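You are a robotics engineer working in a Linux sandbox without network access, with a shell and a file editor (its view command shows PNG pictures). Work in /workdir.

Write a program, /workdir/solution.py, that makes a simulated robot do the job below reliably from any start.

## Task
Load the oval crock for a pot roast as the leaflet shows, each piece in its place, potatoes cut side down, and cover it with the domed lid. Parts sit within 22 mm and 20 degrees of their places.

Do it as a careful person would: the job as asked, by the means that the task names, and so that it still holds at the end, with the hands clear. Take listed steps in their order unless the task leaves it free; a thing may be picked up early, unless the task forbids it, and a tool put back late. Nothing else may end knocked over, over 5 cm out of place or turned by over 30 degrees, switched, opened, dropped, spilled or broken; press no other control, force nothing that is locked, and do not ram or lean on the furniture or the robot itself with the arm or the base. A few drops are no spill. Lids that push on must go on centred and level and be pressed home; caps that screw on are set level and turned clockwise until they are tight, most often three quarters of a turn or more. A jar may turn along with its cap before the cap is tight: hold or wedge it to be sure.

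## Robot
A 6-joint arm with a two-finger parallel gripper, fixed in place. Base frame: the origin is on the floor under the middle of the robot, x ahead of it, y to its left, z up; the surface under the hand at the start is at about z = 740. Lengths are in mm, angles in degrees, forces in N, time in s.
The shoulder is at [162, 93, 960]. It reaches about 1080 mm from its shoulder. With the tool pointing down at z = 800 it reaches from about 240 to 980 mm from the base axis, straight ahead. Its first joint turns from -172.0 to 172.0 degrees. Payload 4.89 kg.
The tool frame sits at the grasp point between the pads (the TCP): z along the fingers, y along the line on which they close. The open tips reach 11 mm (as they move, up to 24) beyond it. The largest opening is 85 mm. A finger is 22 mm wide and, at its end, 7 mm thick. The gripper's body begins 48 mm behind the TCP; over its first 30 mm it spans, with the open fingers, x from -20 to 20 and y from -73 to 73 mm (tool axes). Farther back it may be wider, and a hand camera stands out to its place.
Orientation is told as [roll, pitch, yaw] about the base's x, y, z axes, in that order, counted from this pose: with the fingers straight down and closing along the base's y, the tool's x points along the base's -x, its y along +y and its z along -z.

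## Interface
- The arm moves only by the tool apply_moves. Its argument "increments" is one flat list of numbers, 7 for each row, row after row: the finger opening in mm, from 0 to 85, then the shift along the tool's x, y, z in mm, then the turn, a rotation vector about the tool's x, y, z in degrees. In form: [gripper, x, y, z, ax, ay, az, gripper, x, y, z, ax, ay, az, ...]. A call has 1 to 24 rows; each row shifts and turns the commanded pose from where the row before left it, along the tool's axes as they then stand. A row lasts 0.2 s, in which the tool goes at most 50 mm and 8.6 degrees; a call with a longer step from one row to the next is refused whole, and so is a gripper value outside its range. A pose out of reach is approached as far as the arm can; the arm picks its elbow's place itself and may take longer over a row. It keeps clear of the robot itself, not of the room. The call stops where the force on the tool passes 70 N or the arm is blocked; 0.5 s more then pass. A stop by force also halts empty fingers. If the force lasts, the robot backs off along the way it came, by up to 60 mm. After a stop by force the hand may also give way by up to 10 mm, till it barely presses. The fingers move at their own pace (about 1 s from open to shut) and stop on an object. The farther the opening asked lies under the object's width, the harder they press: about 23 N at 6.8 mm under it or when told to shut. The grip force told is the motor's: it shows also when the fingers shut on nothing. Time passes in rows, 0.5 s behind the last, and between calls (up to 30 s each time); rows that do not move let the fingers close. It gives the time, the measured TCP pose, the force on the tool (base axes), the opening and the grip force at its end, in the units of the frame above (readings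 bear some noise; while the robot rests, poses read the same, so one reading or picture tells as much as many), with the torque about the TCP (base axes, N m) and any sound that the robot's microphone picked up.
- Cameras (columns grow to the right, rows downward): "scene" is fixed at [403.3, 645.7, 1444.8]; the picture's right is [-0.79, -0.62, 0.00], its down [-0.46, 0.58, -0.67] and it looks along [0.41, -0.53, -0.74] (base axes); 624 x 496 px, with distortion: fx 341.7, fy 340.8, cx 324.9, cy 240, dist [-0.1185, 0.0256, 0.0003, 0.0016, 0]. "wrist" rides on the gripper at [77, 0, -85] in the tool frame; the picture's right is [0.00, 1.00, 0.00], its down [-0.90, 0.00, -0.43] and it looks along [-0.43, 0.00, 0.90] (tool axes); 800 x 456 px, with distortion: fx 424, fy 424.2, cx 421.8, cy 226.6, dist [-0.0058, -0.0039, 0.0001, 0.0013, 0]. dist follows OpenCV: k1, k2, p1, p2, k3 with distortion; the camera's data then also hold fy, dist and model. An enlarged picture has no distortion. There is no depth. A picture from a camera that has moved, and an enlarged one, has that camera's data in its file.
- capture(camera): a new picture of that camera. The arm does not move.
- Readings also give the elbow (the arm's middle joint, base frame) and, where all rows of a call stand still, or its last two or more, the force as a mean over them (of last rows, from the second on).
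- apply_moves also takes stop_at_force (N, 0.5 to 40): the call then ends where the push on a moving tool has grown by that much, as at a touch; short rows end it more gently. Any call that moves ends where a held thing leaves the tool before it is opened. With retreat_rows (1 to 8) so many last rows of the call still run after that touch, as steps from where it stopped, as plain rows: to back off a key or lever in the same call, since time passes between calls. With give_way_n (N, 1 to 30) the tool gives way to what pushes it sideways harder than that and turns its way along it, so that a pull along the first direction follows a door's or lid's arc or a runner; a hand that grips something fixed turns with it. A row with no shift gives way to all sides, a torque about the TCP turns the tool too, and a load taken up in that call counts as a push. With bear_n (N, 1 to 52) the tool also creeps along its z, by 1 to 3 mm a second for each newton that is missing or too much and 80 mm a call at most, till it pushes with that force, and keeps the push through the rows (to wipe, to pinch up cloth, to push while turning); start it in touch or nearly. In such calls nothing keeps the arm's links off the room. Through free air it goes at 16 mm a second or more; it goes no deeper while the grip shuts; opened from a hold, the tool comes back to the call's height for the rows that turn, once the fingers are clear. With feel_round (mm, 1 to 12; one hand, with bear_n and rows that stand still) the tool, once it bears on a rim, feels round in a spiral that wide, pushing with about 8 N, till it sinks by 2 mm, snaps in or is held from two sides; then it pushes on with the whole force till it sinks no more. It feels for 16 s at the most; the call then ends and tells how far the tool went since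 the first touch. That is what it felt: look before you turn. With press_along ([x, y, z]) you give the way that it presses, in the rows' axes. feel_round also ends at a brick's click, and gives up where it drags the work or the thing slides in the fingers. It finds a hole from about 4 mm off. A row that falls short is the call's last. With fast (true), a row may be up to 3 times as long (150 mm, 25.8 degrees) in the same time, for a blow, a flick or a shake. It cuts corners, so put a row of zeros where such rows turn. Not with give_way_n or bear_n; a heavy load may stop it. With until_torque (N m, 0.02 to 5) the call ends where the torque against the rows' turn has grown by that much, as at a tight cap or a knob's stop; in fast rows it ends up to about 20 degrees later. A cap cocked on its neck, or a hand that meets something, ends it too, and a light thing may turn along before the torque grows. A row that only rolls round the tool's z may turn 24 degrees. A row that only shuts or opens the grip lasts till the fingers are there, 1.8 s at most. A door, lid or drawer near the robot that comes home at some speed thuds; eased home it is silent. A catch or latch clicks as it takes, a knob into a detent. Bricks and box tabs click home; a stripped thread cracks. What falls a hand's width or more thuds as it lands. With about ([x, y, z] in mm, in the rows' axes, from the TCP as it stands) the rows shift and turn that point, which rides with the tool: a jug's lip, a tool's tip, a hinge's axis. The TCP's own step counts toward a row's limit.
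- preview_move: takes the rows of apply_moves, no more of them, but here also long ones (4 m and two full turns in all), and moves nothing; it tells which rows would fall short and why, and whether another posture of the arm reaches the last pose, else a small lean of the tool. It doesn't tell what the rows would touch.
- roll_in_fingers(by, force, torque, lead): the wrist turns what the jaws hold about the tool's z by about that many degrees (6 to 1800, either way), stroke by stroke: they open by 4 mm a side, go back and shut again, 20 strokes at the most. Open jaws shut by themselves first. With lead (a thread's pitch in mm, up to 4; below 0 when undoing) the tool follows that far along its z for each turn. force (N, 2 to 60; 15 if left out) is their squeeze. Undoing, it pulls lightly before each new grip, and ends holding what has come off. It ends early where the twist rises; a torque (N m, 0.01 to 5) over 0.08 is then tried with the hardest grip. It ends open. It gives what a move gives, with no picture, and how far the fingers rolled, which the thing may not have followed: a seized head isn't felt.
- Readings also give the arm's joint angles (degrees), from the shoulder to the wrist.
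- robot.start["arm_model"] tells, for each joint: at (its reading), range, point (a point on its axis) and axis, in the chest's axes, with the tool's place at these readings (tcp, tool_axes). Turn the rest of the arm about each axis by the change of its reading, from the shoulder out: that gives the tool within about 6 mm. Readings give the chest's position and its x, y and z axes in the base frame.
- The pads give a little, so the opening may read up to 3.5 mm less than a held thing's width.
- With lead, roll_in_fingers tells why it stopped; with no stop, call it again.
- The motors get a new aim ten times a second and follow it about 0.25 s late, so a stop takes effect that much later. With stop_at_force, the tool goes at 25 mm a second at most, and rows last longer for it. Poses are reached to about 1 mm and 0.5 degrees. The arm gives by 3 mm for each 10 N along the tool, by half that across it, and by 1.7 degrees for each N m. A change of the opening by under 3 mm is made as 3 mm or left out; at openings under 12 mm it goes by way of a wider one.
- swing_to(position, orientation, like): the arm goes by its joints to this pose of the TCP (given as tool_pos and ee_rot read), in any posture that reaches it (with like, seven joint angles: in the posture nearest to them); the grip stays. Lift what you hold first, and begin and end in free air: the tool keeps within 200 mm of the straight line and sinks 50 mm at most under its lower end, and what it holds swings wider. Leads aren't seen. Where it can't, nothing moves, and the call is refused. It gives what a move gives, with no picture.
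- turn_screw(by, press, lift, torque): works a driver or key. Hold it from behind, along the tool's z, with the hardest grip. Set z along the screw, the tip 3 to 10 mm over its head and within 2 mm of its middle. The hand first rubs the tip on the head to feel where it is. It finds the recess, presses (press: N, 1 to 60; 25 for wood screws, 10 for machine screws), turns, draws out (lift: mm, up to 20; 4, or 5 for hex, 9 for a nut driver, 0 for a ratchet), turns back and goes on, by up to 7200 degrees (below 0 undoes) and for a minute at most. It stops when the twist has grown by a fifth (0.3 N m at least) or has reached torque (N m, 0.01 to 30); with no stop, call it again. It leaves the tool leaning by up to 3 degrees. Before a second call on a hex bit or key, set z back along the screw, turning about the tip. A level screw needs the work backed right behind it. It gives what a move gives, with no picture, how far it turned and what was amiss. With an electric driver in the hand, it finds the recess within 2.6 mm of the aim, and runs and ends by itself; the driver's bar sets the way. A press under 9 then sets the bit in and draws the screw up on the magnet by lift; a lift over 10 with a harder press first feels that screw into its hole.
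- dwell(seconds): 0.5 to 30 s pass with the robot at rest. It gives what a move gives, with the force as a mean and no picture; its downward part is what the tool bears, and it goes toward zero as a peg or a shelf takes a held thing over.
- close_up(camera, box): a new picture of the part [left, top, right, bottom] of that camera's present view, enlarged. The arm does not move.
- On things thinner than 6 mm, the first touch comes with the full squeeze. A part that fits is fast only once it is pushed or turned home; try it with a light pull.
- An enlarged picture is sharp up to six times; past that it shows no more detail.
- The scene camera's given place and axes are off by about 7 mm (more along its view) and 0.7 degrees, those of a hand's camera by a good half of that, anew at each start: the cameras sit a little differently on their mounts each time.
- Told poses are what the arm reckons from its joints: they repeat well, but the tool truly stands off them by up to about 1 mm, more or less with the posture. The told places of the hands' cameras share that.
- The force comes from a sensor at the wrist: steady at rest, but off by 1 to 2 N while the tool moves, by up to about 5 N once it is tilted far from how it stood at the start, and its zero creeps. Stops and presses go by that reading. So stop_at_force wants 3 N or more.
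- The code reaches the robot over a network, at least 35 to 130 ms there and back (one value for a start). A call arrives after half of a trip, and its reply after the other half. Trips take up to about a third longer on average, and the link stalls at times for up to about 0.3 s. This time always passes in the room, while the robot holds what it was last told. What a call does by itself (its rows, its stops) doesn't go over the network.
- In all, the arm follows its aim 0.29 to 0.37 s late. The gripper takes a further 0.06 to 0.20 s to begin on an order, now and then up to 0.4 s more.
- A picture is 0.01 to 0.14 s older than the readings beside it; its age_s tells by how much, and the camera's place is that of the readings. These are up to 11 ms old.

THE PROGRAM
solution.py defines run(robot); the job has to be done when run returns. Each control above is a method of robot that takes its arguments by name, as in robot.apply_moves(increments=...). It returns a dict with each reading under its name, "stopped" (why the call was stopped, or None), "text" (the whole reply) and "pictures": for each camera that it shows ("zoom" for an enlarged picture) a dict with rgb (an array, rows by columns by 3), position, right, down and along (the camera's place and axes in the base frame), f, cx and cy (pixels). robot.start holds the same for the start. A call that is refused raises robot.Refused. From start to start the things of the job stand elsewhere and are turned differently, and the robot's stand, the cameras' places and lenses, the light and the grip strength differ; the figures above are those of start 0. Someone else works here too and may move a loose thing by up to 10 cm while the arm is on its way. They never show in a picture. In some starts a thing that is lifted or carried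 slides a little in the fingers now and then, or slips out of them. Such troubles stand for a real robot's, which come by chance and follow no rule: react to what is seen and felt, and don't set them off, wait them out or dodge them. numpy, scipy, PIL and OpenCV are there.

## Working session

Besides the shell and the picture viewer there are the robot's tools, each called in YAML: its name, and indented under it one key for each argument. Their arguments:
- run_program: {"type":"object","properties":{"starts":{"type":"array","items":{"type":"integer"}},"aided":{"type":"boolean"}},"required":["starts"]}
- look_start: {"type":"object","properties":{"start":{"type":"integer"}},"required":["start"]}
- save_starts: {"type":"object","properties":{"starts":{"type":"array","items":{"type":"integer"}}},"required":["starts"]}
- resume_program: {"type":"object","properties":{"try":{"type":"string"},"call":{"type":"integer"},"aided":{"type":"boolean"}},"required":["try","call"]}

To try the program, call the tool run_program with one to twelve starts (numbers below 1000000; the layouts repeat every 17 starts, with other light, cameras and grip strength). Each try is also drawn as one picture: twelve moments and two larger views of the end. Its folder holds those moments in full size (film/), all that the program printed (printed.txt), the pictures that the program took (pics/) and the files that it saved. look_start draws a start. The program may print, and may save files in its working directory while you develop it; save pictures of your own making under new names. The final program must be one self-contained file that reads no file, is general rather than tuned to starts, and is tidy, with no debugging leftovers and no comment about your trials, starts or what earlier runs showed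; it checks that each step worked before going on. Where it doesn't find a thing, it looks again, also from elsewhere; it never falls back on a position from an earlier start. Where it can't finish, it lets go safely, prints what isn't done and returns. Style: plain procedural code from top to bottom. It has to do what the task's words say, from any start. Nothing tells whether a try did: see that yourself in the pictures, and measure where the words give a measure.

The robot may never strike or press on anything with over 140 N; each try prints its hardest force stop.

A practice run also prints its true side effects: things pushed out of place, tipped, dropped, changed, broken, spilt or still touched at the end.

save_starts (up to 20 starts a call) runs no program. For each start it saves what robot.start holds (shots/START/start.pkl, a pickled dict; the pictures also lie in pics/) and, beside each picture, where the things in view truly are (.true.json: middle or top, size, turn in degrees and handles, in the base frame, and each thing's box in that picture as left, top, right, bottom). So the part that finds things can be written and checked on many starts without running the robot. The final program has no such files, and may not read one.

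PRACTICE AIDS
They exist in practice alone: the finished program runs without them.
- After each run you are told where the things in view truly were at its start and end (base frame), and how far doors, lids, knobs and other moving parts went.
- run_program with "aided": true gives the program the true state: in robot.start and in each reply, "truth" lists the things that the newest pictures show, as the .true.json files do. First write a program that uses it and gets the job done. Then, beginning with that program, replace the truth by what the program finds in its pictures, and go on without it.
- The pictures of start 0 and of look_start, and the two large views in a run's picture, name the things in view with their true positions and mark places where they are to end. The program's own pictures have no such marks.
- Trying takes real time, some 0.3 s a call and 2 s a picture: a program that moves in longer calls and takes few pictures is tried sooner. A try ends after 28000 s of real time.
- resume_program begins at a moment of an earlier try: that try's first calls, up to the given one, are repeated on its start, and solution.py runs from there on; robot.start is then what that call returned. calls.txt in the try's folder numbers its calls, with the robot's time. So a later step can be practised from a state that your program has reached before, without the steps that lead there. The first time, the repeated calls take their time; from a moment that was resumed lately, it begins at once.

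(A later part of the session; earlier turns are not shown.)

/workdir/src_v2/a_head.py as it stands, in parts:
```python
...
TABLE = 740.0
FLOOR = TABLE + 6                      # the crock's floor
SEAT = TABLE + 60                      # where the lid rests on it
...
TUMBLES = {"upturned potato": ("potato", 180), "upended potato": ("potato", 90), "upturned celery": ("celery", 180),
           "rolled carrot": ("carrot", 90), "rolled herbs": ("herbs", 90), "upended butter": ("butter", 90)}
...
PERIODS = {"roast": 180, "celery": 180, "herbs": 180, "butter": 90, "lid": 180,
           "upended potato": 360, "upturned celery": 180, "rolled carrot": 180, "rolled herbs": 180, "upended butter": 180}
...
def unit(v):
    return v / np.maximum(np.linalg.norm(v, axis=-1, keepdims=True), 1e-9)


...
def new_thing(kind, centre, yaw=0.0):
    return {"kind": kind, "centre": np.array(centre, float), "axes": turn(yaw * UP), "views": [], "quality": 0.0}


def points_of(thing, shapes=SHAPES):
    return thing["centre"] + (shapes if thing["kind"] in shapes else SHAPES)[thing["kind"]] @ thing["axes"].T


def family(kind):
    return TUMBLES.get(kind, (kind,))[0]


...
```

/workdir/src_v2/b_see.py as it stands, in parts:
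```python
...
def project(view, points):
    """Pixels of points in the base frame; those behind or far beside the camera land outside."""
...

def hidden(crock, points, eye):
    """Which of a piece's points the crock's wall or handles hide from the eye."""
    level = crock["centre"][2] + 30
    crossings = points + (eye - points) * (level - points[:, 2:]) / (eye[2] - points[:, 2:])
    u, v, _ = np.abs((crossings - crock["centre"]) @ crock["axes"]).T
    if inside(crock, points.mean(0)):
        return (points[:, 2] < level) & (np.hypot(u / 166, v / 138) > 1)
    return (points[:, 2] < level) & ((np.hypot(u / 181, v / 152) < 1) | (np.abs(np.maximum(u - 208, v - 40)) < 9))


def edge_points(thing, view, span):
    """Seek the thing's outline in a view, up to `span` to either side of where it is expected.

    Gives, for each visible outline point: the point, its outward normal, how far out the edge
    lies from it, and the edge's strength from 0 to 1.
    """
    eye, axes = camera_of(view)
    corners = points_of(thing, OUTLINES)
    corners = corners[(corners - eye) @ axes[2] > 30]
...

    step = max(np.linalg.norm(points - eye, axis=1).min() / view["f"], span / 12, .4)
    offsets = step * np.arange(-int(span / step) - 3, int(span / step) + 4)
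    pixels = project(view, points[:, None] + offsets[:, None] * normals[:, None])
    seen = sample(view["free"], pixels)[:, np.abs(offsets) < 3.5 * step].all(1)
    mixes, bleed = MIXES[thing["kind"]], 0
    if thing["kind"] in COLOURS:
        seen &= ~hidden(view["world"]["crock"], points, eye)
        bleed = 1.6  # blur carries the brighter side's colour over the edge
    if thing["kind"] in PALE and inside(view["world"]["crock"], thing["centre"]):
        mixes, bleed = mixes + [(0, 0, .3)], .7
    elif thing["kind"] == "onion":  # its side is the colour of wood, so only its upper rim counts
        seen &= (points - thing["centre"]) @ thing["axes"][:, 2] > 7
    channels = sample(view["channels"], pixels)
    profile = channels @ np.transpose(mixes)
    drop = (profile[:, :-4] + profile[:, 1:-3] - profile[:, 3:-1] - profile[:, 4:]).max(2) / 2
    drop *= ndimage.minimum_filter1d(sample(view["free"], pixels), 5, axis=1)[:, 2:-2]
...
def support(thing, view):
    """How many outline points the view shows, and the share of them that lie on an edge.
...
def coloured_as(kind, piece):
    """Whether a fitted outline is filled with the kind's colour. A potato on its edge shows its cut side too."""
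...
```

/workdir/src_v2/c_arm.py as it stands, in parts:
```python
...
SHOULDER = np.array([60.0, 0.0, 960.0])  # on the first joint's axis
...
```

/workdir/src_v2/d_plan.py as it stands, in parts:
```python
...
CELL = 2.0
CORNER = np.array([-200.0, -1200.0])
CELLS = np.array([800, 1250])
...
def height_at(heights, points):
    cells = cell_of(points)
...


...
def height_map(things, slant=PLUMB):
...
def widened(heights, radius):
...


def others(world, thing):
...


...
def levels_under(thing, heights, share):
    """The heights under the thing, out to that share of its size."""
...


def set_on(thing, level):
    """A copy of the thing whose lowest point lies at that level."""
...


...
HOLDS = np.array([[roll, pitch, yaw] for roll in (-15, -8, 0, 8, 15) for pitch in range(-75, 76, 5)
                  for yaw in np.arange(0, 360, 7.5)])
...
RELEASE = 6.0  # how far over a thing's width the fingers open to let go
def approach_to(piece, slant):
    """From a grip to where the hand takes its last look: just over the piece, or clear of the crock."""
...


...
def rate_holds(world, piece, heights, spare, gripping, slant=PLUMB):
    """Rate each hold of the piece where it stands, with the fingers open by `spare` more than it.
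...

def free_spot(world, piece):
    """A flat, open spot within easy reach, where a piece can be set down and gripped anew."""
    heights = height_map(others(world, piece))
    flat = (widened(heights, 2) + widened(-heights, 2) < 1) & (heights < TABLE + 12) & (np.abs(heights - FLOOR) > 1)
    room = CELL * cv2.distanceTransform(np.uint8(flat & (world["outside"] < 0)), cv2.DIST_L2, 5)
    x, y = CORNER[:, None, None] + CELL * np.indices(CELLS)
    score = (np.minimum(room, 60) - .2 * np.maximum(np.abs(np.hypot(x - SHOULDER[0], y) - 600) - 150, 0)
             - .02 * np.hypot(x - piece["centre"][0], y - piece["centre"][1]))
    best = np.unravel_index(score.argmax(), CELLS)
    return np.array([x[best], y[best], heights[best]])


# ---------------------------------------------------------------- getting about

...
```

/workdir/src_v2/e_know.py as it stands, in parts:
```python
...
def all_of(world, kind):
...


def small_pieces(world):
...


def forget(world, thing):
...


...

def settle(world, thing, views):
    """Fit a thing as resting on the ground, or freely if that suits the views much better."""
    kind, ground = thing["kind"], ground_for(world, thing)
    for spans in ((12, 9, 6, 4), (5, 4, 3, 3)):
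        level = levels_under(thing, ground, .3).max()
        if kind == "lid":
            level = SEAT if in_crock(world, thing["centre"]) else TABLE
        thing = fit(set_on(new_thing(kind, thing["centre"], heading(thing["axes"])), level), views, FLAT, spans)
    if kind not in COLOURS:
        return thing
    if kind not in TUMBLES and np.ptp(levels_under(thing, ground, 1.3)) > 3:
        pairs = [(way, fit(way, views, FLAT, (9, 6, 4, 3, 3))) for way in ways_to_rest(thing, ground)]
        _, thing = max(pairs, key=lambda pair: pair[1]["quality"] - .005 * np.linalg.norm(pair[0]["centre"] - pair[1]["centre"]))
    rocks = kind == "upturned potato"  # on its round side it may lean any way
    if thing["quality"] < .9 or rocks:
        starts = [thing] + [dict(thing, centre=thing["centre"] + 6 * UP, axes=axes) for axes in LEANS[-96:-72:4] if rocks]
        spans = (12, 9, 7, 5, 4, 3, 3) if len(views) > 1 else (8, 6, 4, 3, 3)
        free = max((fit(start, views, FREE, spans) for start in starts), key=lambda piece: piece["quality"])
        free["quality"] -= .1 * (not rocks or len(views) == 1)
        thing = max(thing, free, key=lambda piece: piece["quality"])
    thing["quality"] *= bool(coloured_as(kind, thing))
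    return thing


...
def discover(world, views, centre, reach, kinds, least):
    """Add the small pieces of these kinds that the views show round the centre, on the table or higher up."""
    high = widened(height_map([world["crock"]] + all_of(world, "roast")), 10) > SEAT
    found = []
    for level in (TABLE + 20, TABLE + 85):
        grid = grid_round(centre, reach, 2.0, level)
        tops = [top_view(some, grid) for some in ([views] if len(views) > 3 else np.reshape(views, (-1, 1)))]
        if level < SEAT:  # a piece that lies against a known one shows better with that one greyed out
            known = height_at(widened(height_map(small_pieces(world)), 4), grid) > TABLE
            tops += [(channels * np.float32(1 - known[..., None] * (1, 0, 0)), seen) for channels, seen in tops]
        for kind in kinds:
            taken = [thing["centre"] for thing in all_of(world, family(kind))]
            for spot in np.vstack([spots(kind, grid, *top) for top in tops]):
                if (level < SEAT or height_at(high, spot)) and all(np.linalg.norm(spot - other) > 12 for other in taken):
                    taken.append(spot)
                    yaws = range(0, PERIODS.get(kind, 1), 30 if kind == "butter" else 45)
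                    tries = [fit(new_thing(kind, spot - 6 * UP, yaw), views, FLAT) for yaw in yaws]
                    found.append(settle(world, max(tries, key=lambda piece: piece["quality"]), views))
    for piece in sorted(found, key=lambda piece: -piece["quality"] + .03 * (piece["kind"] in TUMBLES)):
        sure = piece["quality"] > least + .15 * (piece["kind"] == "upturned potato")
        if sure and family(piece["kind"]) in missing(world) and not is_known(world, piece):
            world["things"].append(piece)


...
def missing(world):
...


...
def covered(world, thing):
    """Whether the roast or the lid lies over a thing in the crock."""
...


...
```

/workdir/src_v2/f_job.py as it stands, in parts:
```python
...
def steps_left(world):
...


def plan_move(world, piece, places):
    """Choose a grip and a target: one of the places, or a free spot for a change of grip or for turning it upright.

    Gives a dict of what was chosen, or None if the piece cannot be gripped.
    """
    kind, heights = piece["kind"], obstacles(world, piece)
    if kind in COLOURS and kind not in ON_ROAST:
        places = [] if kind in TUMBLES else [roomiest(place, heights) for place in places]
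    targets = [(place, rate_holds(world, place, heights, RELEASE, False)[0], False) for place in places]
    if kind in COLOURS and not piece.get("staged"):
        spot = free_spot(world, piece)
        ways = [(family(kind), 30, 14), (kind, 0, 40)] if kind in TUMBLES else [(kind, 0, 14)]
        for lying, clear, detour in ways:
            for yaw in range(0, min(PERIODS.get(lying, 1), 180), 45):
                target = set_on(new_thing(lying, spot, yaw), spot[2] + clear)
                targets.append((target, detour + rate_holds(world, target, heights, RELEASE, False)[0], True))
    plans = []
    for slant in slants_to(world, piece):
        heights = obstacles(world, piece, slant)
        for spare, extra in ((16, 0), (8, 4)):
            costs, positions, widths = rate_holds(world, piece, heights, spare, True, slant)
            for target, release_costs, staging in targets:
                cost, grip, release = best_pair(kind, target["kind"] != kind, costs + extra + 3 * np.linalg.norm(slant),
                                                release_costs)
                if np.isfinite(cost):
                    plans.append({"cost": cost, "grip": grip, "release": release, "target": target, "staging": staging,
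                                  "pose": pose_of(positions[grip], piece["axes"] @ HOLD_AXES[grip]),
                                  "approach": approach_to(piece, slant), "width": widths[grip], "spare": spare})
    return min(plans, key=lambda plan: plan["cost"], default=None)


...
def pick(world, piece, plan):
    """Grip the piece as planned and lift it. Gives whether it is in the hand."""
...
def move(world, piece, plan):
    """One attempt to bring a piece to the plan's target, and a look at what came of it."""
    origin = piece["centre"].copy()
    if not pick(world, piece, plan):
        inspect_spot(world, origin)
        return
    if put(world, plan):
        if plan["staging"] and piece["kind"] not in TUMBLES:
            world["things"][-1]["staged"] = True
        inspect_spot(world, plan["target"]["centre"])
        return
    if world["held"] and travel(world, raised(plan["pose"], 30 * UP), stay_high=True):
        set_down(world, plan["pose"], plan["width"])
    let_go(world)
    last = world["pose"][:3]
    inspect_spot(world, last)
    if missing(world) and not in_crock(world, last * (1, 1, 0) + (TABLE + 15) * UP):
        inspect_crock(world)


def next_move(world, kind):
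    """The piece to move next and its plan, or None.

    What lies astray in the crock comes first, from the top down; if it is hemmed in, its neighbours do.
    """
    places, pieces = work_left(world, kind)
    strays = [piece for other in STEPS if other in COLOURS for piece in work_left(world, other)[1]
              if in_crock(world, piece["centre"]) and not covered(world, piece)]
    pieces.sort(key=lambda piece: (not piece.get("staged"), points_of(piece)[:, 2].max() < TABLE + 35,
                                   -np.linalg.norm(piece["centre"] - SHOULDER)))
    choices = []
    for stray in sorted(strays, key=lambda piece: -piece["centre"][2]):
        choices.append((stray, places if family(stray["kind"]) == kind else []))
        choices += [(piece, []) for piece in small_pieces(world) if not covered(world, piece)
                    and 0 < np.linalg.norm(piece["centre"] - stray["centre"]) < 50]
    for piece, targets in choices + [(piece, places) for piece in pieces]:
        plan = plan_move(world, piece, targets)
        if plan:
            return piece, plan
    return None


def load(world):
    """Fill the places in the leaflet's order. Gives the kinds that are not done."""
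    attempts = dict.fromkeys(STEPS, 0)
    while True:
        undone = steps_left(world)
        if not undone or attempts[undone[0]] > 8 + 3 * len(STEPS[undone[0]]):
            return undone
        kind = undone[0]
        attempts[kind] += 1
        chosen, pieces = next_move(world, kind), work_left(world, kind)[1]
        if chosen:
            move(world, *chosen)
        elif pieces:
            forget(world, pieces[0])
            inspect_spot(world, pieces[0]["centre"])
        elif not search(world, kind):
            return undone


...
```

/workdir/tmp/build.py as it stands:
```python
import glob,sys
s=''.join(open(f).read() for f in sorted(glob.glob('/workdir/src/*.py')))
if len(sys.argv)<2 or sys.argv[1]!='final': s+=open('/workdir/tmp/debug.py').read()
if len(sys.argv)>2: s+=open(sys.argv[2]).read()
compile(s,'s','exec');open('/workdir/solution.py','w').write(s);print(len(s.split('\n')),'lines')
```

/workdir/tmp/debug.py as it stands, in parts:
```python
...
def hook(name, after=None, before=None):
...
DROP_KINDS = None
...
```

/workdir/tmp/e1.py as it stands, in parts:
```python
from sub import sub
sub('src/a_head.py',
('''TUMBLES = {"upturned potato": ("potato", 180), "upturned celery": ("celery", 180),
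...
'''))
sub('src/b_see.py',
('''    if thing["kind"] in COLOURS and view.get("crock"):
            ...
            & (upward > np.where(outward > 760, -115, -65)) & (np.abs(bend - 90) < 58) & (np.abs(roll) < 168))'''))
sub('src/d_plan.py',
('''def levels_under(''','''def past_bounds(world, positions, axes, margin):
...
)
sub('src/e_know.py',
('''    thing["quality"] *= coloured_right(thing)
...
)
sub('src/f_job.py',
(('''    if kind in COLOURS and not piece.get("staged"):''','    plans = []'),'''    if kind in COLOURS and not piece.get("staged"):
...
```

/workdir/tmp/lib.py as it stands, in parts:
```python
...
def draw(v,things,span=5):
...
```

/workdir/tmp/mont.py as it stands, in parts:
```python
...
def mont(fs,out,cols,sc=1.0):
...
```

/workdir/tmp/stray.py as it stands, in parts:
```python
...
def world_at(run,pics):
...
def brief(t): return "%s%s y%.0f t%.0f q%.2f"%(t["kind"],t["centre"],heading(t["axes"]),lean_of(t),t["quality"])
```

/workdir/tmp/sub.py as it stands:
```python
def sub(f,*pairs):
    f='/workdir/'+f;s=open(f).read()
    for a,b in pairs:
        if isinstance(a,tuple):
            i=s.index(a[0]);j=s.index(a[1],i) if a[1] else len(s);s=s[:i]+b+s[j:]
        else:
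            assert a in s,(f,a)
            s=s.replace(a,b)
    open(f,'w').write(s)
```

View /workdir/tmp/a.png

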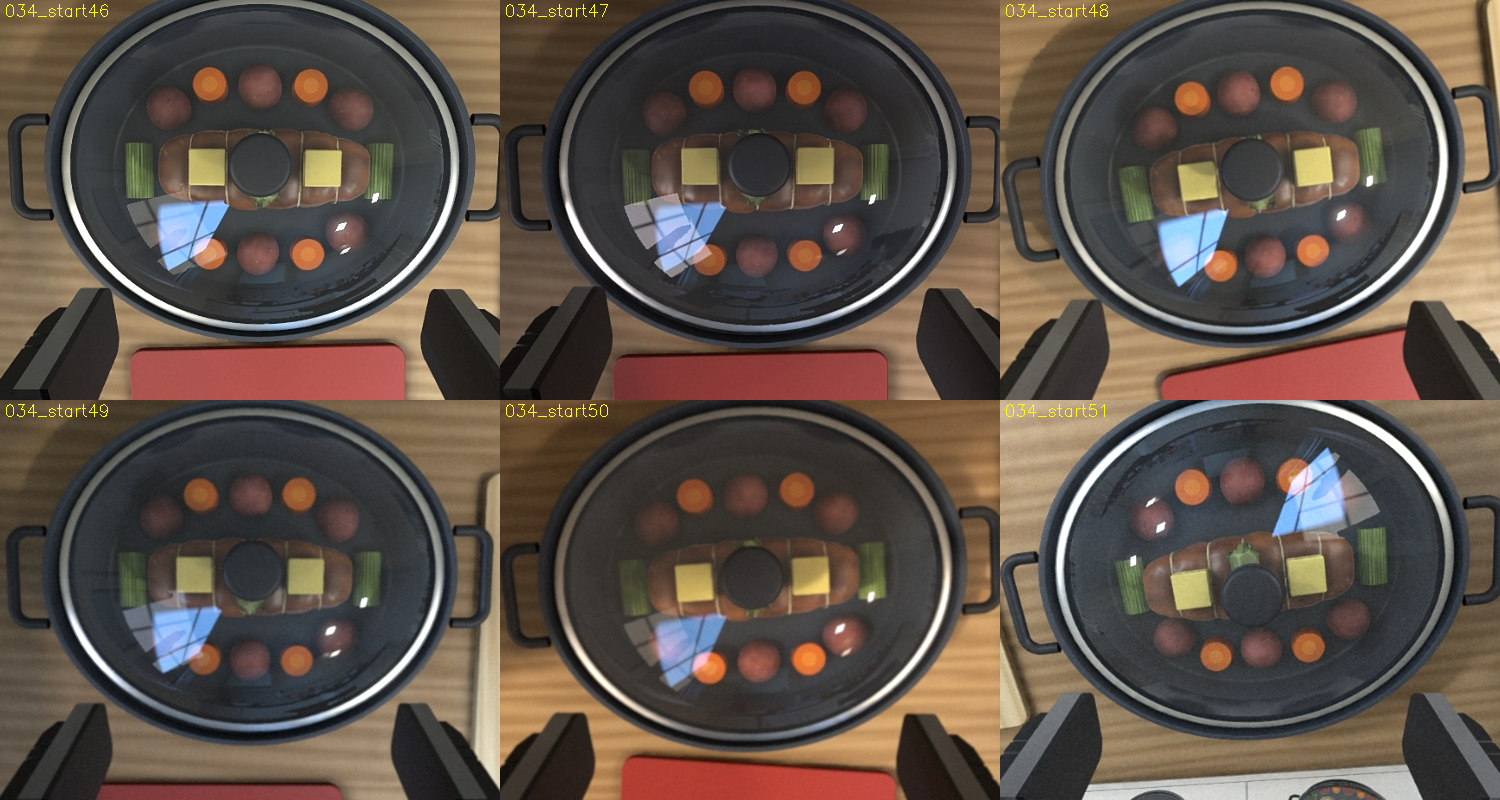

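```bash
cd /workdir; for r in runs/019* runs/023* runs/028*; do echo "== $r"; grep -E "aim pic [0-9]+ None|left the tool|PUT FAILED|CROCKMOVED|SEARCH" $r/log.txt | head -5 | cut -c1-200; done; cat tmp/moves.py tmp/tail.py tmp/t19.py tmp/stray.py
```

```text
== runs/019_start12
[317 718]    stop: stopped in row 2: the held thing left the tool; the commanded pose is now the measured one [700.6 -90.  775.3] F [-0.3 -0.4  0.8]
== runs/019_start14
[143 332]   aim pic 35 None q0.99 err[  2.2 -59.2   0.5] ty-93.0 tt0 sz
== runs/019_start2
== runs/019_start3
[232 537]    stop: stopped in row 18: the held thing left the tool; the commanded pose is now the measured one [844.1 156.5 859.1] F [-1.6  0.1 -1.4]
[232 537]   PUT FAILED gap 25.2
[256 593] SEARCH carrot
== runs/019_start5
== runs/019_start6
[145 315]   PUT FAILED gap 40.3
[181 385]   PUT FAILED gap 40.3
[204 434]   PUT FAILED gap 40.8
== runs/023_start10
== runs/023_start11
== runs/023_start13
[49 126]    stop: stopped in row 2: the held thing left the tool; the commanded pose is now the measured one [906.6  91.8 770.8] F [0.5 0.6 0.1]
[66 163]    stop: stopped in row 2: the held thing left the tool; the commanded pose is now the measured one [903.6  -4.2 772.5] F [0.2 0.8 0.5]
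[335 768]   PUT FAILED gap 28.1
== runs/023_start15
== runs/023_start16
[327 749]    stop: stopped in row 2: the held thing left the tool; the commanded pose is now the measured one [ 543.2 -170.4  775.7] F [0.  0.2 0.4]
== runs/023_start7
== runs/023_start8
[45 119]    stop: stopped in row 2: the held thing left the tool; the commanded pose is now the measured one [ 664.9 -544.1  771.4] F [-0.5  0.5  0.3]
[88 202]   aim pic 26 None q1.00 err[21.  62.8  0.5] ty155.0 tt0 sz
== runs/023_start9
== runs/028_start17
[245 537] SEARCH carrot
[345 753]    stop: stopped in row 2: the held thing left the tool; the commanded pose is now the measured one [ 699.7 -139.3  775.7] F [0.1 0.  1.1]
== runs/028_start18
[279 679] SEARCH carrot
[372 901]    stop: stopped in row 2: the held thing left the tool; the commanded pose is now the measured one [751.5 -39.6 775.4] F [-0.1 -0.4  0.2]
== runs/028_start20
== runs/028_start21
[44 122]   aim pic 16 None q0.95 err[ 6.3 63.6 -0.1] ty-102.0 tt0 sz
== runs/028_start24
== runs/028_start25
[58 154]    stop: stopped in row 2: the held thing left the tool; the commanded pose is now the measured one [ 658.5 -306.3  771.8] F [-0.5  0.   0.4]
[76 187]    stop: stopped in row 2: the held thing left the tool; the commanded pose is now the measured one [335.4  -5.8 784.2] F [-0.8 -0.3  1.4]
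[289 660]    stop: stopped in row 2: the held thing left the tool; the commanded pose is now the measured one [ 337.6 -523.4  775.4] F [-0.6 -0.2  0.8]
# moves.py run first count : one line per move
import sys,re
txt=open(f'/workdir/runs/{sys.argv[1]}/log.txt').read()
blocks=re.split(r'(?m)^(?=\[\d+ \d+\] MOVE)',txt)[1:]
a=int(sys.argv[2]);
def c(l):
    l=re.sub(r' +',' ',l).replace('[ ','[').replace(' ]',']');return re.sub(r'(-?\d+)\.\d?(?=[ \],)])',r'\1',l)
for i,b in list(enumerate(blocks))[a:a+int(sys.argv[3])]:
    L=b.split('\n');m=c(L[0]);m=re.sub(r'^\[(\d+) \d+\] MOVE',r'\1',m).replace('staging','S').replace('cost ','c').replace('upturned','UT').replace('upended','UE')
    ex=[]
    for l in L[1:]:
        if 'aim pic' in l: ex.append('p'+re.search(r'pic (\d+)',l)[1]+(' GONE' if 'None' in l else '')+' '+(re.search(r'tt\d+',l) or [''])[0])
        elif 'DROP' in l: ex.append('DROP')
        elif 'pick False' in l: ex.append('NOPICK')
        elif 'PUT FAILED' in l and 'DROP' not in b: ex.append('NOPUT')
        elif 'stop: touch' in l and 'pick False' in b: ex.append('touch'+c(re.search(r'\[[^\]]*\]',l[12:])[0]))
        elif ' grip ' in l and 'pick False' in b: ex.append(' '.join(re.findall(r'>[\d.]+\(\d+',l)[-2:]))
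        elif 'LOST' in l: ex.append('LOST')
        elif 'SEARCH' in l: ex.append('SEARCH')
    print(i,m.strip(),'|',' '.join(ex))
# tail.py run n : the last n moves, compact
import sys,re
txt=open(f'/workdir/runs/{sys.argv[1]}/log.txt').read()
blocks=re.split(r'(?m)^(?=\[\d+ \d+\] MOVE)',txt)[1:]
sel=blocks[-int(sys.argv[2]):] if sys.argv[2].isdigit() else [b for b in blocks if re.search(sys.argv[2],b)]
for b in sel:
    for l in b.rstrip().split('\n'):
        if 'DROP' in b and ('FAILED' in l or 'grip' in l or 'aim' in l) or 'pick True' in l or 'set_down' in l: continue
        l=re.sub(r' +',' ',l).replace('[ ','[').replace(' ]',']').replace(' sz','');l=re.sub(r'crock (q\S+) err.*','',l);l=re.sub(r'^\[(\d+) \d+\]',r'\1',l)
        l=re.sub(r'(-?\d+)\.\d?(?=[ \],)])',r'\1',l).replace('array','')
        print(l[:165])
exec(open('/workdir/tmp/stray.py').read())
ims=[]
for a in sys.argv[1:]:
    r,ps=a.split(':');r=r.replace('/','_start')
    w,vs,T=world_at(r,[int(p) for p in ps.split(',')]);n=len(w['things']);t0=time.time()
    c=w['crock']['centre'];print(a,missing(w))
    seek(w,vs,c if len(vs)<4 else c,240)
    for t in w['things'][n:]:
        L=[x for x in T if family(t['kind'])[:4] in x['name']]
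        x=min(L,key=lambda x:np.linalg.norm(x['centre']-t['centre'])) if L else None
        print('  ',brief(t),x and (t['centre']-x['centre'],x['tilt']),'%.0fs'%(time.time()-t0));t0=time.time()
        pl=plan_move(w,t,work_left(w,family(t['kind']))[0])
        print('    ',pl and (round(pl['cost'],1),HOLDS[pl['grip']],HOLDS[pl['release']],pl['target']['kind'],pl['staging'],pl['pose']),'%.0fs'%(time.time()-t0))
        for v in vs:
            q=project(v,t['centre']).astype(int);ims.append(cv2.resize(draw(v,[t])[q[1]-45:q[1]+45,q[0]-45:q[0]+45],None,fx=2,fy=2))
if ims: mont(ims,'/workdir/tmp/a.png',9,1)
exec(open('/workdir/tmp/lib.py').read())
def world_at(run,pics):
    V=run_views(run,pics);vs=[V[p] for p in pics];sh=vs[-1]['shot']
    w={'things':[dict(t,views=[]) for t in sh['things']],'failed':[],'held':None,'pose':sh['pose'],'gap':85,'opening':85}
    w['crock']=c=all_of(w,'crock')[0];mark_work_area(w)
    w['origin']=np.r_[c['centre'][:2],750];w['away']=c['axes'][:,1]*np.sign(c['axes'][:,1]@c['centre'])
    for v in vs: v['crock']=c;v['world']=w
    return w,vs,sh['truth']
def brief(t): return "%s%s y%.0f t%.0f q%.2f"%(t["kind"],t["centre"],heading(t["axes"]),lean_of(t),t["quality"])
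```

```bash
cd /workdir; for s in 41 42 46 44; do echo $s; ls runs/03[34]_start$s/pics/*wrist.png | wc -l; done; grep -c . runs/033_start41/calls.txt; grep -v -E "apply_moves$|capture$" runs/03[34]_start*/calls.txt | cut -c1-170 | awk -F: '{c[$1]++} END{for(k in c) print k,c[k]}'; grep -v -E "apply_moves$|capture$" runs/033_start41/calls.txt | cut -c1-170 | head -40
```

```text
41
66
42
68
46
62
44
58
384
```

```bash
cd /workdir; cat > /tmp/e.py <<'EOF'
import sys; sys.path.insert(0,'/workdir/tmp')
from sub import sub
sub('src/d_plan.py',
(('def free_spot(world, piece):','# ---------------------------------------------------------------- getting about'),
'''def free_spots(world, piece, count):
    """Flat, open spots within easy reach and well apart, where a piece can be set down and gripped anew."""
    heights = height_map(others(world, piece))
    flat = (widened(heights, 2) + widened(-heights, 2) < 1) & (heights < TABLE + 12) & (np.abs(heights - FLOOR) > 1)
    room = CELL * cv2.distanceTransform(np.uint8(flat & (world["outside"] < 0)), cv2.DIST_L2, 5)
    x, y = CORNER[:, None, None] + CELL * np.indices(CELLS)
    score = (np.minimum(room, 60) - .2 * np.maximum(np.abs(np.hypot(x - SHOULDER[0], y) - 600) - 150, 0)
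             - .02 * np.hypot(x - piece["centre"][0], y - piece["centre"][1]))
    found = []
    while len(found) < count and (not found or room.flat[score.argmax()] > 35):
        best = np.unravel_index(score.argmax(), CELLS)
        found.append(np.array([x[best], y[best], heights[best]]))
        score[np.hypot(x - x[best], y - y[best]) < 120] = -np.inf
    return found


'''))
sub('src/f_job.py',
('''def plan_move(world, piece, places):''','''def stages_for(world, piece, heights):
    """Targets on free spots, each with the costs of letting go there.

    A tumbled piece is turned upright, or else laid as it is where the hand can come at it steeply.
    """
    kind, stages = piece["kind"], []
    ways = [(family(kind), 30, 14), (kind, 0, 40)] if kind in TUMBLES else [(kind, 0, 14)]
    for spot in free_spots(world, piece, 4 if kind in TUMBLES else 1):
        for lying, clear, detour in ways:
            for yaw in range(0, min(PERIODS.get(lying, 1), 180), 45):
                target = set_on(new_thing(lying, spot, yaw), spot[2] + clear)
                costs = rate_holds(world, target, heights, RELEASE, False)[0]
                later = costs[HOLDS[:, 1] >= 55].min() if lying in TUMBLES else 0
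                stages.append((target, costs + detour + later, True))
    return stages


def plan_move(world, piece, places):'''),
(('''        spot = free_spot(world, piece)''','''    plans = []'''),'''        targets += stages_for(world, piece, heights)
'''),
('''"approach": approach_to(piece, slant), "width": widths[grip], "spare": spare})''',
 '''"approach": approach_to(piece, slant), "width": widths[grip], "spare": spare,
                                  "strain": costs[grip] + extra})'''),
('''    if not pick(world, piece, plan):
        inspect_spot''','''    if not pick(world, piece, plan):
        forget(world, piece)
        inspect_spot'''),
(('''    choices = []
''','''def load(world):'''),'''    for stray in sorted(strays, key=lambda piece: -piece["centre"][2]):
        choices = [(stray, plan_move(world, stray, places if family(stray["kind"]) == kind else []))]
        if not choices[0][1] or choices[0][1]["strain"] > 15:
            choices += [(piece, plan_move(world, piece, [])) for piece in small_pieces(world) if not covered(world, piece)
                        and 0 < np.linalg.norm(piece["centre"] - stray["centre"]) < 50]
        choices = [(piece, plan) for piece, plan in choices if plan]
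        if choices:
            return min(choices, key=lambda choice: choice[1]["strain"] + 8 * (choice[0] is not stray))
    for piece in pieces:
        plan = plan_move(world, piece, places)
        if plan:
            return piece, plan
    return None


'''))
sub('src/e_know.py',
('''        free["quality"] -= .1 * (not rocks or len(views) == 1)
''','''        free["quality"] -= .1 * (not rocks or len(views) == 1) + .25 * floats(world, free)
'''),
('''def settle(world, thing, views):''','''def floats(world, piece):
    """Whether a fitted piece hangs in the air, well over all that could bear it."""
    near = [thing for thing in world["things"] if np.linalg.norm(thing["centre"] - piece["centre"]) > 15]
    points = points_of(piece)
    return (points[:, 2] - height_at(widened(height_map(near), 2), points)).min() > 9


def settle(world, thing, views):'''),
('''                if (level < SEAT or height_at(high, spot)) and all(np.linalg.norm(spot - other) > 12 for other in taken):
''','''                borne = level < SEAT or height_at(high, spot) and kind != "upturned potato"
                if borne and all(np.linalg.norm(spot - other) > 12 for other in taken):
'''))
EOF
python3 /tmp/e.py; python3 tmp/moves.py 032_start0 0 60 | tail -22 | cut -c1-170; python3 tmp/moves.py 032_start8 0 60 | tail -12 | cut -c1-170
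```

```text
38 621 butter[728 198 760] y41 t15 q0.86 -> [781 360 825] c34 [-15 -15 180] [-15 -15 270] | p136  touch[727 198 797] NOPICK
39 632 butter[728 197 758] y40 t15 q0.85 -> [781 360 825] c42 [-15 -15 180] [-15 -15 270] | p140  touch[726 198 802] NOPICK
40 639 potato[710 225 757] y70 t0 q0.95 -> [628 140 751] c35 [-8 15 345] [-8 15 15] S | p142 tt0 >35.7(0 >32.7(0 NOPICK
41 655 butter[732 196 763] y34 t48 q0.85 -> [774 270 825] c35 [8 60 270] [0 55 0] | p146  touch[734 203 795] >22.8(0 >22.8(0 NOPICK
42 697 potato[713 222 757] y70 t0 q0.97 -> [630 138 751] c35 [-15 -10 322] [-15 -10 7] S | p150 tt0 touch[710 225 788] NOPICK
43 708 butter[733 195 757] y40 t12 q0.82 -> [781 360 825] c50 [-15 -15 180] [-15 -15 270] | p154  touch[739 200 791] >22.4(0 >22.4(0 NOPICK
44 747 butter[734 196 753] y48 t3 q0.87 -> [781 361 825] c43 [15 30 0] [15 30 270] | p156  >23.2(0 >22.0(0 NOPICK
45 785 butter[730 200 753] y48 t0 q0.88 -> [776 270 825] c60 [15 20 0] [15 20 270] | p158  >23.2(0 >22.4(0 NOPICK
46 826 butter[726 204 753] y48 t0 q0.91 -> [781 360 825] c65 [-15 -15 180] [-15 -15 270] | p162  >23.2(0 >22.0(0 NOPICK
47 864 butter[722 208 753] y47 t0 q0.89 -> [780 360 825] c71 [-15 -15 180] [-15 -15 270] | p164  >22.4(0 >22.8(0 NOPICK
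48 901 carrot[692 273 756] y13 t0 q0.96 -> [628 140 750] c28 [-8 15 22] [-8 15 15] S | p166 tt0
49 920 potato[698 237 757] y76 t0 q0.96 -> [712 225 757] c22 [-15 5 307] [-15 5 277] | p170 tt0 NOPUT
50 939 butter[723 208 753] y44 t0 q0.97 -> [554 122 747] c92 [-15 -15 180] [-15 -15 0] S | p172  >23.2(0 >22.0(0 NOPICK
51 980 potato[698 239 758] y67 t3 q0.95 -> [711 225 757] c24 [-15 0 315] [-15 0 300] | p176 tt0 NOPUT
52 995 potato[695 245 758] y-0 t3 q0.98 -> [711 226 757] c23 [-15 5 22] [-15 5 300] | p180 tt0 >35.3(0 >33.1(3 NOPICK
53 1011 potato[696 240 759] y-3 t6 q0.96 -> [710 227 757] c33 [-8 5 30] [-15 5 300] | p184 tt0 >35.3(0 >32.3(0 NOPICK
54 1022 potato[696 241 758] y-1 t3 q0.94 -> [554 122 751] c41 [-8 5 22] [-8 5 0] S | p186 tt0 >35.3(0 >33.4(2 NOPICK
55 1038 potato[697 239 758] y-8 t0 q0.92 -> [554 122 751] c49 [-8 0 30] [-8 0 0] S | p190 tt0 >35.3(0 >35.0(6 NOPICK
56 1054 butter[724 209 753] y44 t0 q0.93 -> [554 122 747] c97 [-15 -15 180] [-15 -15 0] S | p194  >22.4(0 >22.4(0 NOPICK
57 1091 potato[698 238 758] y-5 t3 q0.95 -> [554 122 751] c52 [-8 20 45] [-8 20 0] S | p196 tt0 >35.3(0 >32.3(0 NOPICK
58 1103 potato[698 237 758] y-6 t3 q0.93 -> [554 122 751] c58 [-15 5 30] [-15 5 7] S | p198 tt0 >36.9(2 >36.5(11 NOPICK
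59 1120 butter[725 209 753] y46 t0 q0.89 -> [554 122 747] c101 [15 30 0] [15 30 0] S | p202  LOST
21 361 UT potato[462 194 751] y-12 t4 q1.00 -> [462 196 751] c40 [0 0 0] [0 0 0] S | p86 tt180
22 379 UT potato[462 195 751] y-12 t4 q1.00 -> [462 196 751] c40 [0 0 0] [0 0 0] S | p90 tt180
23 397 UT potato[461 195 751] y-6 t4 q1.00 -> [462 196 751] c40 [0 0 0] [0 0 0] S | p94 tt180
24 415 UT potato[461 195 751] y-13 t4 q1.00 -> [462 196 751] c40 [0 0 0] [0 0 0] S | p98 tt180
25 433 UT potato[462 194 751] y-9 t4 q1.00 -> [462 196 751] c40 [0 0 0] [0 0 0] S | p102 tt180
26 451 UT potato[461 195 750] y-11 t3 q1.00 -> [462 196 751] c40 [0 0 0] [0 0 0] S | p106 tt180
27 469 UT potato[462 195 751] y-10 t3 q1.00 -> [462 196 751] c40 [0 0 0] [0 0 0] S | p110 tt180
28 487 UT potato[461 195 751] y-12 t3 q1.00 -> [462 196 751] c40 [0 0 7] [0 0 0] S | p114 tt180
29 505 UT potato[461 195 751] y-13 t3 q1.00 -> [462 196 751] c40 [0 0 7] [0 0 0] S | p118 tt180
30 523 UT potato[461 195 751] y-9 t3 q1.00 -> [462 196 751] c40 [0 0 0] [0 0 0] S | p122 tt180
31 541 UT potato[462 195 750] y-12 t3 q1.00 -> [462 196 751] c40 [0 0 0] [0 0 0] S | p126 tt180
32 559 UT potato[461 195 751] y-5 t3 q1.00 -> [462 196 751] c40 [0 0 0] [0 0 0] S | p130 tt180
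```

```bash
cd /workdir; cat > tmp/t24.py <<'EOF'
exec(open('/workdir/tmp/stray.py').read())
for a in sys.argv[1:]:
    r,ps=a.split(':');r=r.replace('/','_start')
    w,vs,T=world_at(r,[int(p) for p in ps.split(',')]);t0=time.time()
    kind=steps_left(w)[0];print(a,kind,missing(w),[brief(t) for t in w['things'] if t['kind'] in TUMBLES])
    ch=next_move(w,kind)
    if ch:
        t,pl=ch;print('  ',brief(t),(round(pl['cost'],1),round(pl['strain'],1),HOLDS[pl['grip']],HOLDS[pl['release']],pl['target']['kind'],pl['target']['centre'],pl['staging']),'%.0fs'%(time.time()-t0))
        print(free_spots(w,t,4))
EOF
python3 tmp/t24.py 032/8:86 032/0:136 032/0:156; python3 tmp/moves.py 032_start8 14 8 | cut -c1-170; python3 tmp/t19.py 032/31:55,56,57 032/27:73,74,75
```

```text
032/8:86 potato [] ['upturned potato[462.2 194.8 751.6] y-12 t4 q1.00']
   upturned potato[462.2 194.8 751.6] y-12 t4 q1.00 (np.float64(28.5), np.float64(2.2), array([  0., -50., 330.]), array([-15. ,  75. , 247.5]), 'potato', array([ 710. , -194. ,  781.5]), True) 3s
[array([462., 196., 740.]), array([676., 254., 740.]), array([ 468., -190.,  740.]), array([ 710., -194.,  740.])]
032/0:136 butter [] []
   butter[728.7 198.5 760.6] y41 t15 q0.86 (np.float64(34.5), np.float64(32.3), array([-15., -15., 180.]), array([-15., -15., 270.]), 'butter', array([781.5, 360.1, 825.5]), False) 1s
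[array([658., 112., 740.]), array([728., -14., 750.]), array([608., -14., 750.]), array([ 800. , -110. ,  749.9])]
032/0:156 butter [] []
   celery[780.9 195.6 754. ] y176 t0 q0.91 (np.float64(28.6), np.float64(12.8), array([  8.,  20., 270.]), array([  8.,  20., 270.]), 'celery', array([660., 110., 748.]), True) 1s
[array([660., 110., 740.]), array([780. , -14. , 749.9]), array([660., -14., 750.]), array([ 720. , -118. ,  749.9])]
14 235 UT potato[462 195 751] y-10 t3 q1.00 -> [462 196 751] c40 [0 0 0] [0 0 0] S | p58 tt180
15 253 UT potato[462 195 751] y-4 t3 q1.00 -> [462 196 751] c40 [0 0 352] [0 0 0] S | p62 tt180
16 271 UT potato[462 196 751] y-6 t3 q1.00 -> [462 196 751] c40 [0 0 0] [0 0 0] S | p66 tt180
17 289 UT potato[462 195 751] y-10 t3 q1.00 -> [462 196 751] c40 [0 0 0] [0 0 0] S | p70 tt180
18 307 UT potato[461 195 751] y-13 t4 q1.00 -> [462 196 751] c40 [0 0 0] [0 0 0] S | p74 tt180
19 325 UT potato[462 195 751] y-6 t4 q1.00 -> [462 196 751] c40 [0 0 0] [0 0 0] S | p78 tt180
20 343 UT potato[461 195 751] y-7 t4 q1.00 -> [462 196 751] c40 [0 0 0] [0 0 0] S | p82 tt180
21 361 UT potato[462 194 751] y-12 t4 q1.00 -> [462 196 751] c40 [0 0 0] [0 0 0] S | p86 tt180
032/31:55,56,57 ['potato']
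032/27:73,74,75 ['carrot']
   carrot[867.9 338.7 801.3] y16 t48 q0.63 (array([ 3.9, -7.3, 40.3]), 90) 1s
     (np.float64(17.8), array([  0., -45., 345.]), array([  0., -45.,  60.]), 'carrot', True, array([872.7, 338. , 820.4,   0.5,   3. ,  -6.1])) 1s
```

```bash
cd /workdir; python3 - <<'EOF'
import sys; sys.path.insert(0,'/workdir/tmp')
from sub import sub
sub('src/e_know.py',
(('''    points = points_of(piece)
    return (points[:, 2]''','def settle('),'''    return points_of(piece)[:, 2].min() > levels_under(piece, height_map(near), .6).max() + 15


'''))
EOF
python3 tmp/t19.py 032/27:73,74,75; python3 tmp/moves.py 032_start27 14 12 | cut -c1-170
```

```text
032/27:73,74,75 ['carrot']
   carrot[867.9 338.7 801.3] y16 t48 q0.63 (array([ 3.9, -7.3, 40.3]), 90) 1s
     (np.float64(17.8), array([  0., -45., 345.]), array([  0., -45.,  60.]), 'carrot', True, array([872.7, 338. , 820.4,   0.5,   3. ,  -6.1])) 1s
14 246 potato[545 -157 756] y2 t15 q0.99 -> [755 481 757] c0 [0 0 7] [0 0 232] | p54 tt17
15 263 potato[508 2 751] y0 t0 q0.99 -> [873 484 757] c0 [0 -10 345] [0 -10 300] | p56 tt0
16 279 carrot[1000 -108 750] y1 t0 q0.97 -> [737 438 756] c7 [0 -15 345] [-8 -15 45] | p58 tt0 DROP
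17 294 carrot[842 180 750] y-3 t0 q0.92 -> [741 346 756] c11 [0 35 277] [8 25 262] slant [4 -41 75] | p62 tt0 DROP
18 309 carrot[824 157 756] y0 t27 q0.96 -> [741 346 756] c11 [0 40 270] [8 25 262] | p66 tt152
19 325 carrot[751 35 760] y1 t0 q0.98 -> [737 438 756] c7 [0 15 352] [8 15 225] | p68 tt0
20 341 carrot[674 113 760] y-3 t0 q0.99 -> [900 353 756] c9 [0 -20 0] [8 -20 285] | p70 tt0
21 357 carrot[613 -148 759] y-7 t0 q1.00 -> [896 445 756] c10 [0 -20 337] [-8 -20 255] | p72 tt0 DROP
22 373 carrot[868 338 801] y17 t48 q0.62 -> [690 208 750] c17 [0 -45 345] [0 -45 60] S | p76 tt90 >25.3(0 >22.4(0 NOPICK
23 390 carrot[866 338 803] y39 t48 q0.60 -> [896 445 756] c17 [-8 -35 15] [-15 -25 262] | p80 GONE tt90 NOPICK
24 400 carrot[866 339 805] y53 t48 q0.59 -> [895 445 756] c17 [-8 -35 0] [-15 -25 262] | p84 GONE tt90 NOPICK
25 410 carrot[865 338 805] y63 t48 q0.61 -> [895 445 756] c13 [0 -35 330] [-15 -25 262] | p88 GONE tt90 NOPICK
```

```bash
cd /workdir; cat > tmp/t25.py <<'EOF'
exec(open('/workdir/tmp/stray.py').read())
w,vs,T=world_at('032_start27',[73,74,75])
x=[x for x in T if 'carr' in x['name'] and x['tilt']>45][0];print(x['centre'],x['yaw'],x['tilt'])
ims=[]
for yaw in range(0,180,30):
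    t=settle(w,new_thing('rolled carrot',x['centre'],yaw),vs);print(brief(t),[support(t,v) for v in vs],coloured_as('rolled carrot',t))
    for v in vs:
        q=project(v,t['centre']).astype(int);ims.append(cv2.resize(draw(v,[t])[q[1]-45:q[1]+45,q[0]-45:q[0]+45],None,fx=2,fy=2))
mont(ims,'/workdir/tmp/a.png',9,1)
EOF
python3 tmp/t25.py
```

```text
[864.0, 346.0, 761.0] -72.0 90
rolled carrot[863.5 347.5 761.6] y-5 t0 q0.41 [(40, 0.4774946671024109), (40, 0.43094532639907596), (40, 0.3272249743074569)] True
rolled carrot[867.4 343.8 761.6] y54 t0 q0.55 [(40, 0.6117798378969412), (40, 0.45576820125923234), (40, 0.5843095683395865)] True
rolled carrot[869.9 343.2 761.6] y70 t0 q0.55 [(40, 0.6500200725857329), (40, 0.38521277500522805), (40, 0.6142618430312579)] True
rolled carrot[868.1 343.1 761.6] y104 t0 q0.59 [(40, 0.7947785893374838), (40, 0.4581776296906315), (40, 0.5218200958544926)] True
rolled carrot[867.7 343.8 761.6] y107 t0 q0.59 [(40, 0.7935589046762752), (40, 0.4487542806644055), (40, 0.533849878415105)] True
rolled carrot[867.7 344.6 761.6] y114 t0 q0.58 [(40, 0.7503772876492661), (40, 0.44004530159373123), (40, 0.5583400760709013)] True
```

View /workdir/tmp/a.png

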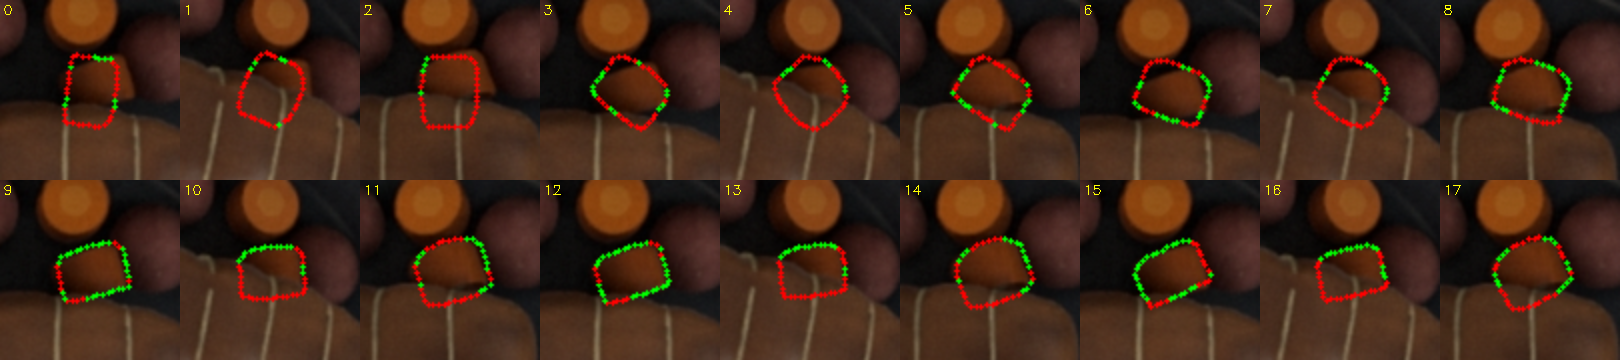

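```bash
cd /workdir; python3 - <<'EOF'
import sys; sys.path.insert(0,'/workdir/tmp')
from sub import sub
sub('src/b_see.py' if 'def hidden' in open('src/b_see.py').read() else 'src/a_head.py',
('''def edge_points(thing, view, span):''','''def behind(roast, points, eye):
    """Which points the roast, taken as an ellipsoid, hides from the eye."""
    start, end = ((point - roast["centre"]) @ roast["axes"] / (98, 37, 31) for point in (points, eye))
    rays = unit(end - start)
    return np.linalg.norm(start - np.minimum((start * rays).sum(1, keepdims=True), 0) * rays, axis=1) < 1


def edge_points(thing, view, span):'''),
('''        bleed = 1.6 ''','''        for roast in all_of(view["world"], "roast"):
            seen &= ~behind(roast, points, eye) | (thing["centre"][2] > roast["centre"][2])
        bleed = 1.6 '''))
EOF
python3 tmp/t25.py; python3 tmp/t19.py 032/27:73,74,75; cat tmp/t21.py
```

```text
[864.0, 346.0, 761.0] -72.0 90
rolled carrot[862.1 345.6 766.2] y29 t7 q0.59 [(24, 0.7830093797995662), (18, 0.7766508548282557), (23, 0.5129243847274102)] True
rolled carrot[866.2 344.5 761.6] y51 t0 q0.69 [(29, 0.7005147844286802), (20, 0.7043478719000278), (27, 0.6574996655937816)] True
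rolled carrot[867.7 343.1 761.6] y69 t0 q0.66 [(30, 0.6614991617889573), (20, 0.6843984896703468), (26, 0.6397202201233156)] True
rolled carrot[867.5 343.6 761.6] y107 t0 q0.81 [(31, 0.8503182781208225), (21, 0.7857007475414003), (26, 0.7779676819000265)] True
rolled carrot[867.7 343.1 761.6] y108 t0 q0.80 [(31, 0.8429678545807922), (21, 0.7790161617825614), (27, 0.7667234086184472)] True
rolled carrot[867.8 344.  761.6] y116 t0 q0.79 [(32, 0.8109446374073155), (21, 0.798375111325662), (27, 0.766393816937133)] True
032/27:73,74,75 ['carrot']
   rolled carrot[867.6 343.5 761.6] y108 t0 q0.81 (array([ 3.6, -2.5,  0.6]), 90) 2s
     None 2s
# offline: the survey's finding part on the views of a run
exec(open('/workdir/tmp/stray.py').read())
for r in sys.argv[1:]:
    t0=time.time();sh=pickle.load(open(f'/workdir/runs/{r}/shots.pkl','rb'))
    n=[s['pic'] for s in sh if len(s['things'])>1][0]
    mount=np.zeros(6);V=run_views(r,range(1,n));q=[dict(V[i],mount=mount) for i in range(1,n)];T={}
    for s in sh[:n-1]:
        for x in s['truth']: T[tuple(np.round(np.array(x['centre'])/8))]=x
    def snap(w): return dict(q.pop(0),world=w)
    def travel(*a,**k): return True
    def look_at(w,*a,**k): return snap(w)
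    w={"things":[],"failed":[],"held":None,"mount":mount}
    survey(w);E={}
    for t in w['things']:
        L=[x for x in T.values() if t['kind'][:4] in x['name']]
        if L:
            x=min(L,key=lambda x:np.linalg.norm(np.array(x['centre'])-t['centre']));e=t['centre']-x['centre']
            if np.hypot(*e[:2])<40: E.setdefault(t['kind'],[]).append((np.hypot(*e[:2]),abs(e[2]),abs(lean_of(t)-x['tilt']),1-t['quality']))
    print(r,missing(w),len(w['things']),' '.join('%s %.1f/%.0f/%.0f/%.2f'%(k[:3],*np.max(v,0)[:3],1-np.max(v,0)[3]) for k,v in E.items() if k not in('leaflet','board','tray')),'%.0fs'%(time.time()-t0))
```

```bash
cd /workdir; cat > tmp/x2.py <<'EOF'
DROPS = .2; DROP_KINDS = ("onion","potato","carrot","celery","herbs","butter")
def _big(w, plan):
    k = w["held"]["kind"]
    if k in ("roast", "lid") and not DBG.get(k):
        DBG[k] = 1; DBG["drop"] = np.random.default_rng(int(1e4 * abs(w["mount"].sum())) + len(k)).random()
hook("put", before=_big)
EOF
python3 tmp/build.py dev tmp/x2.py
```

```text
1587 lines
```

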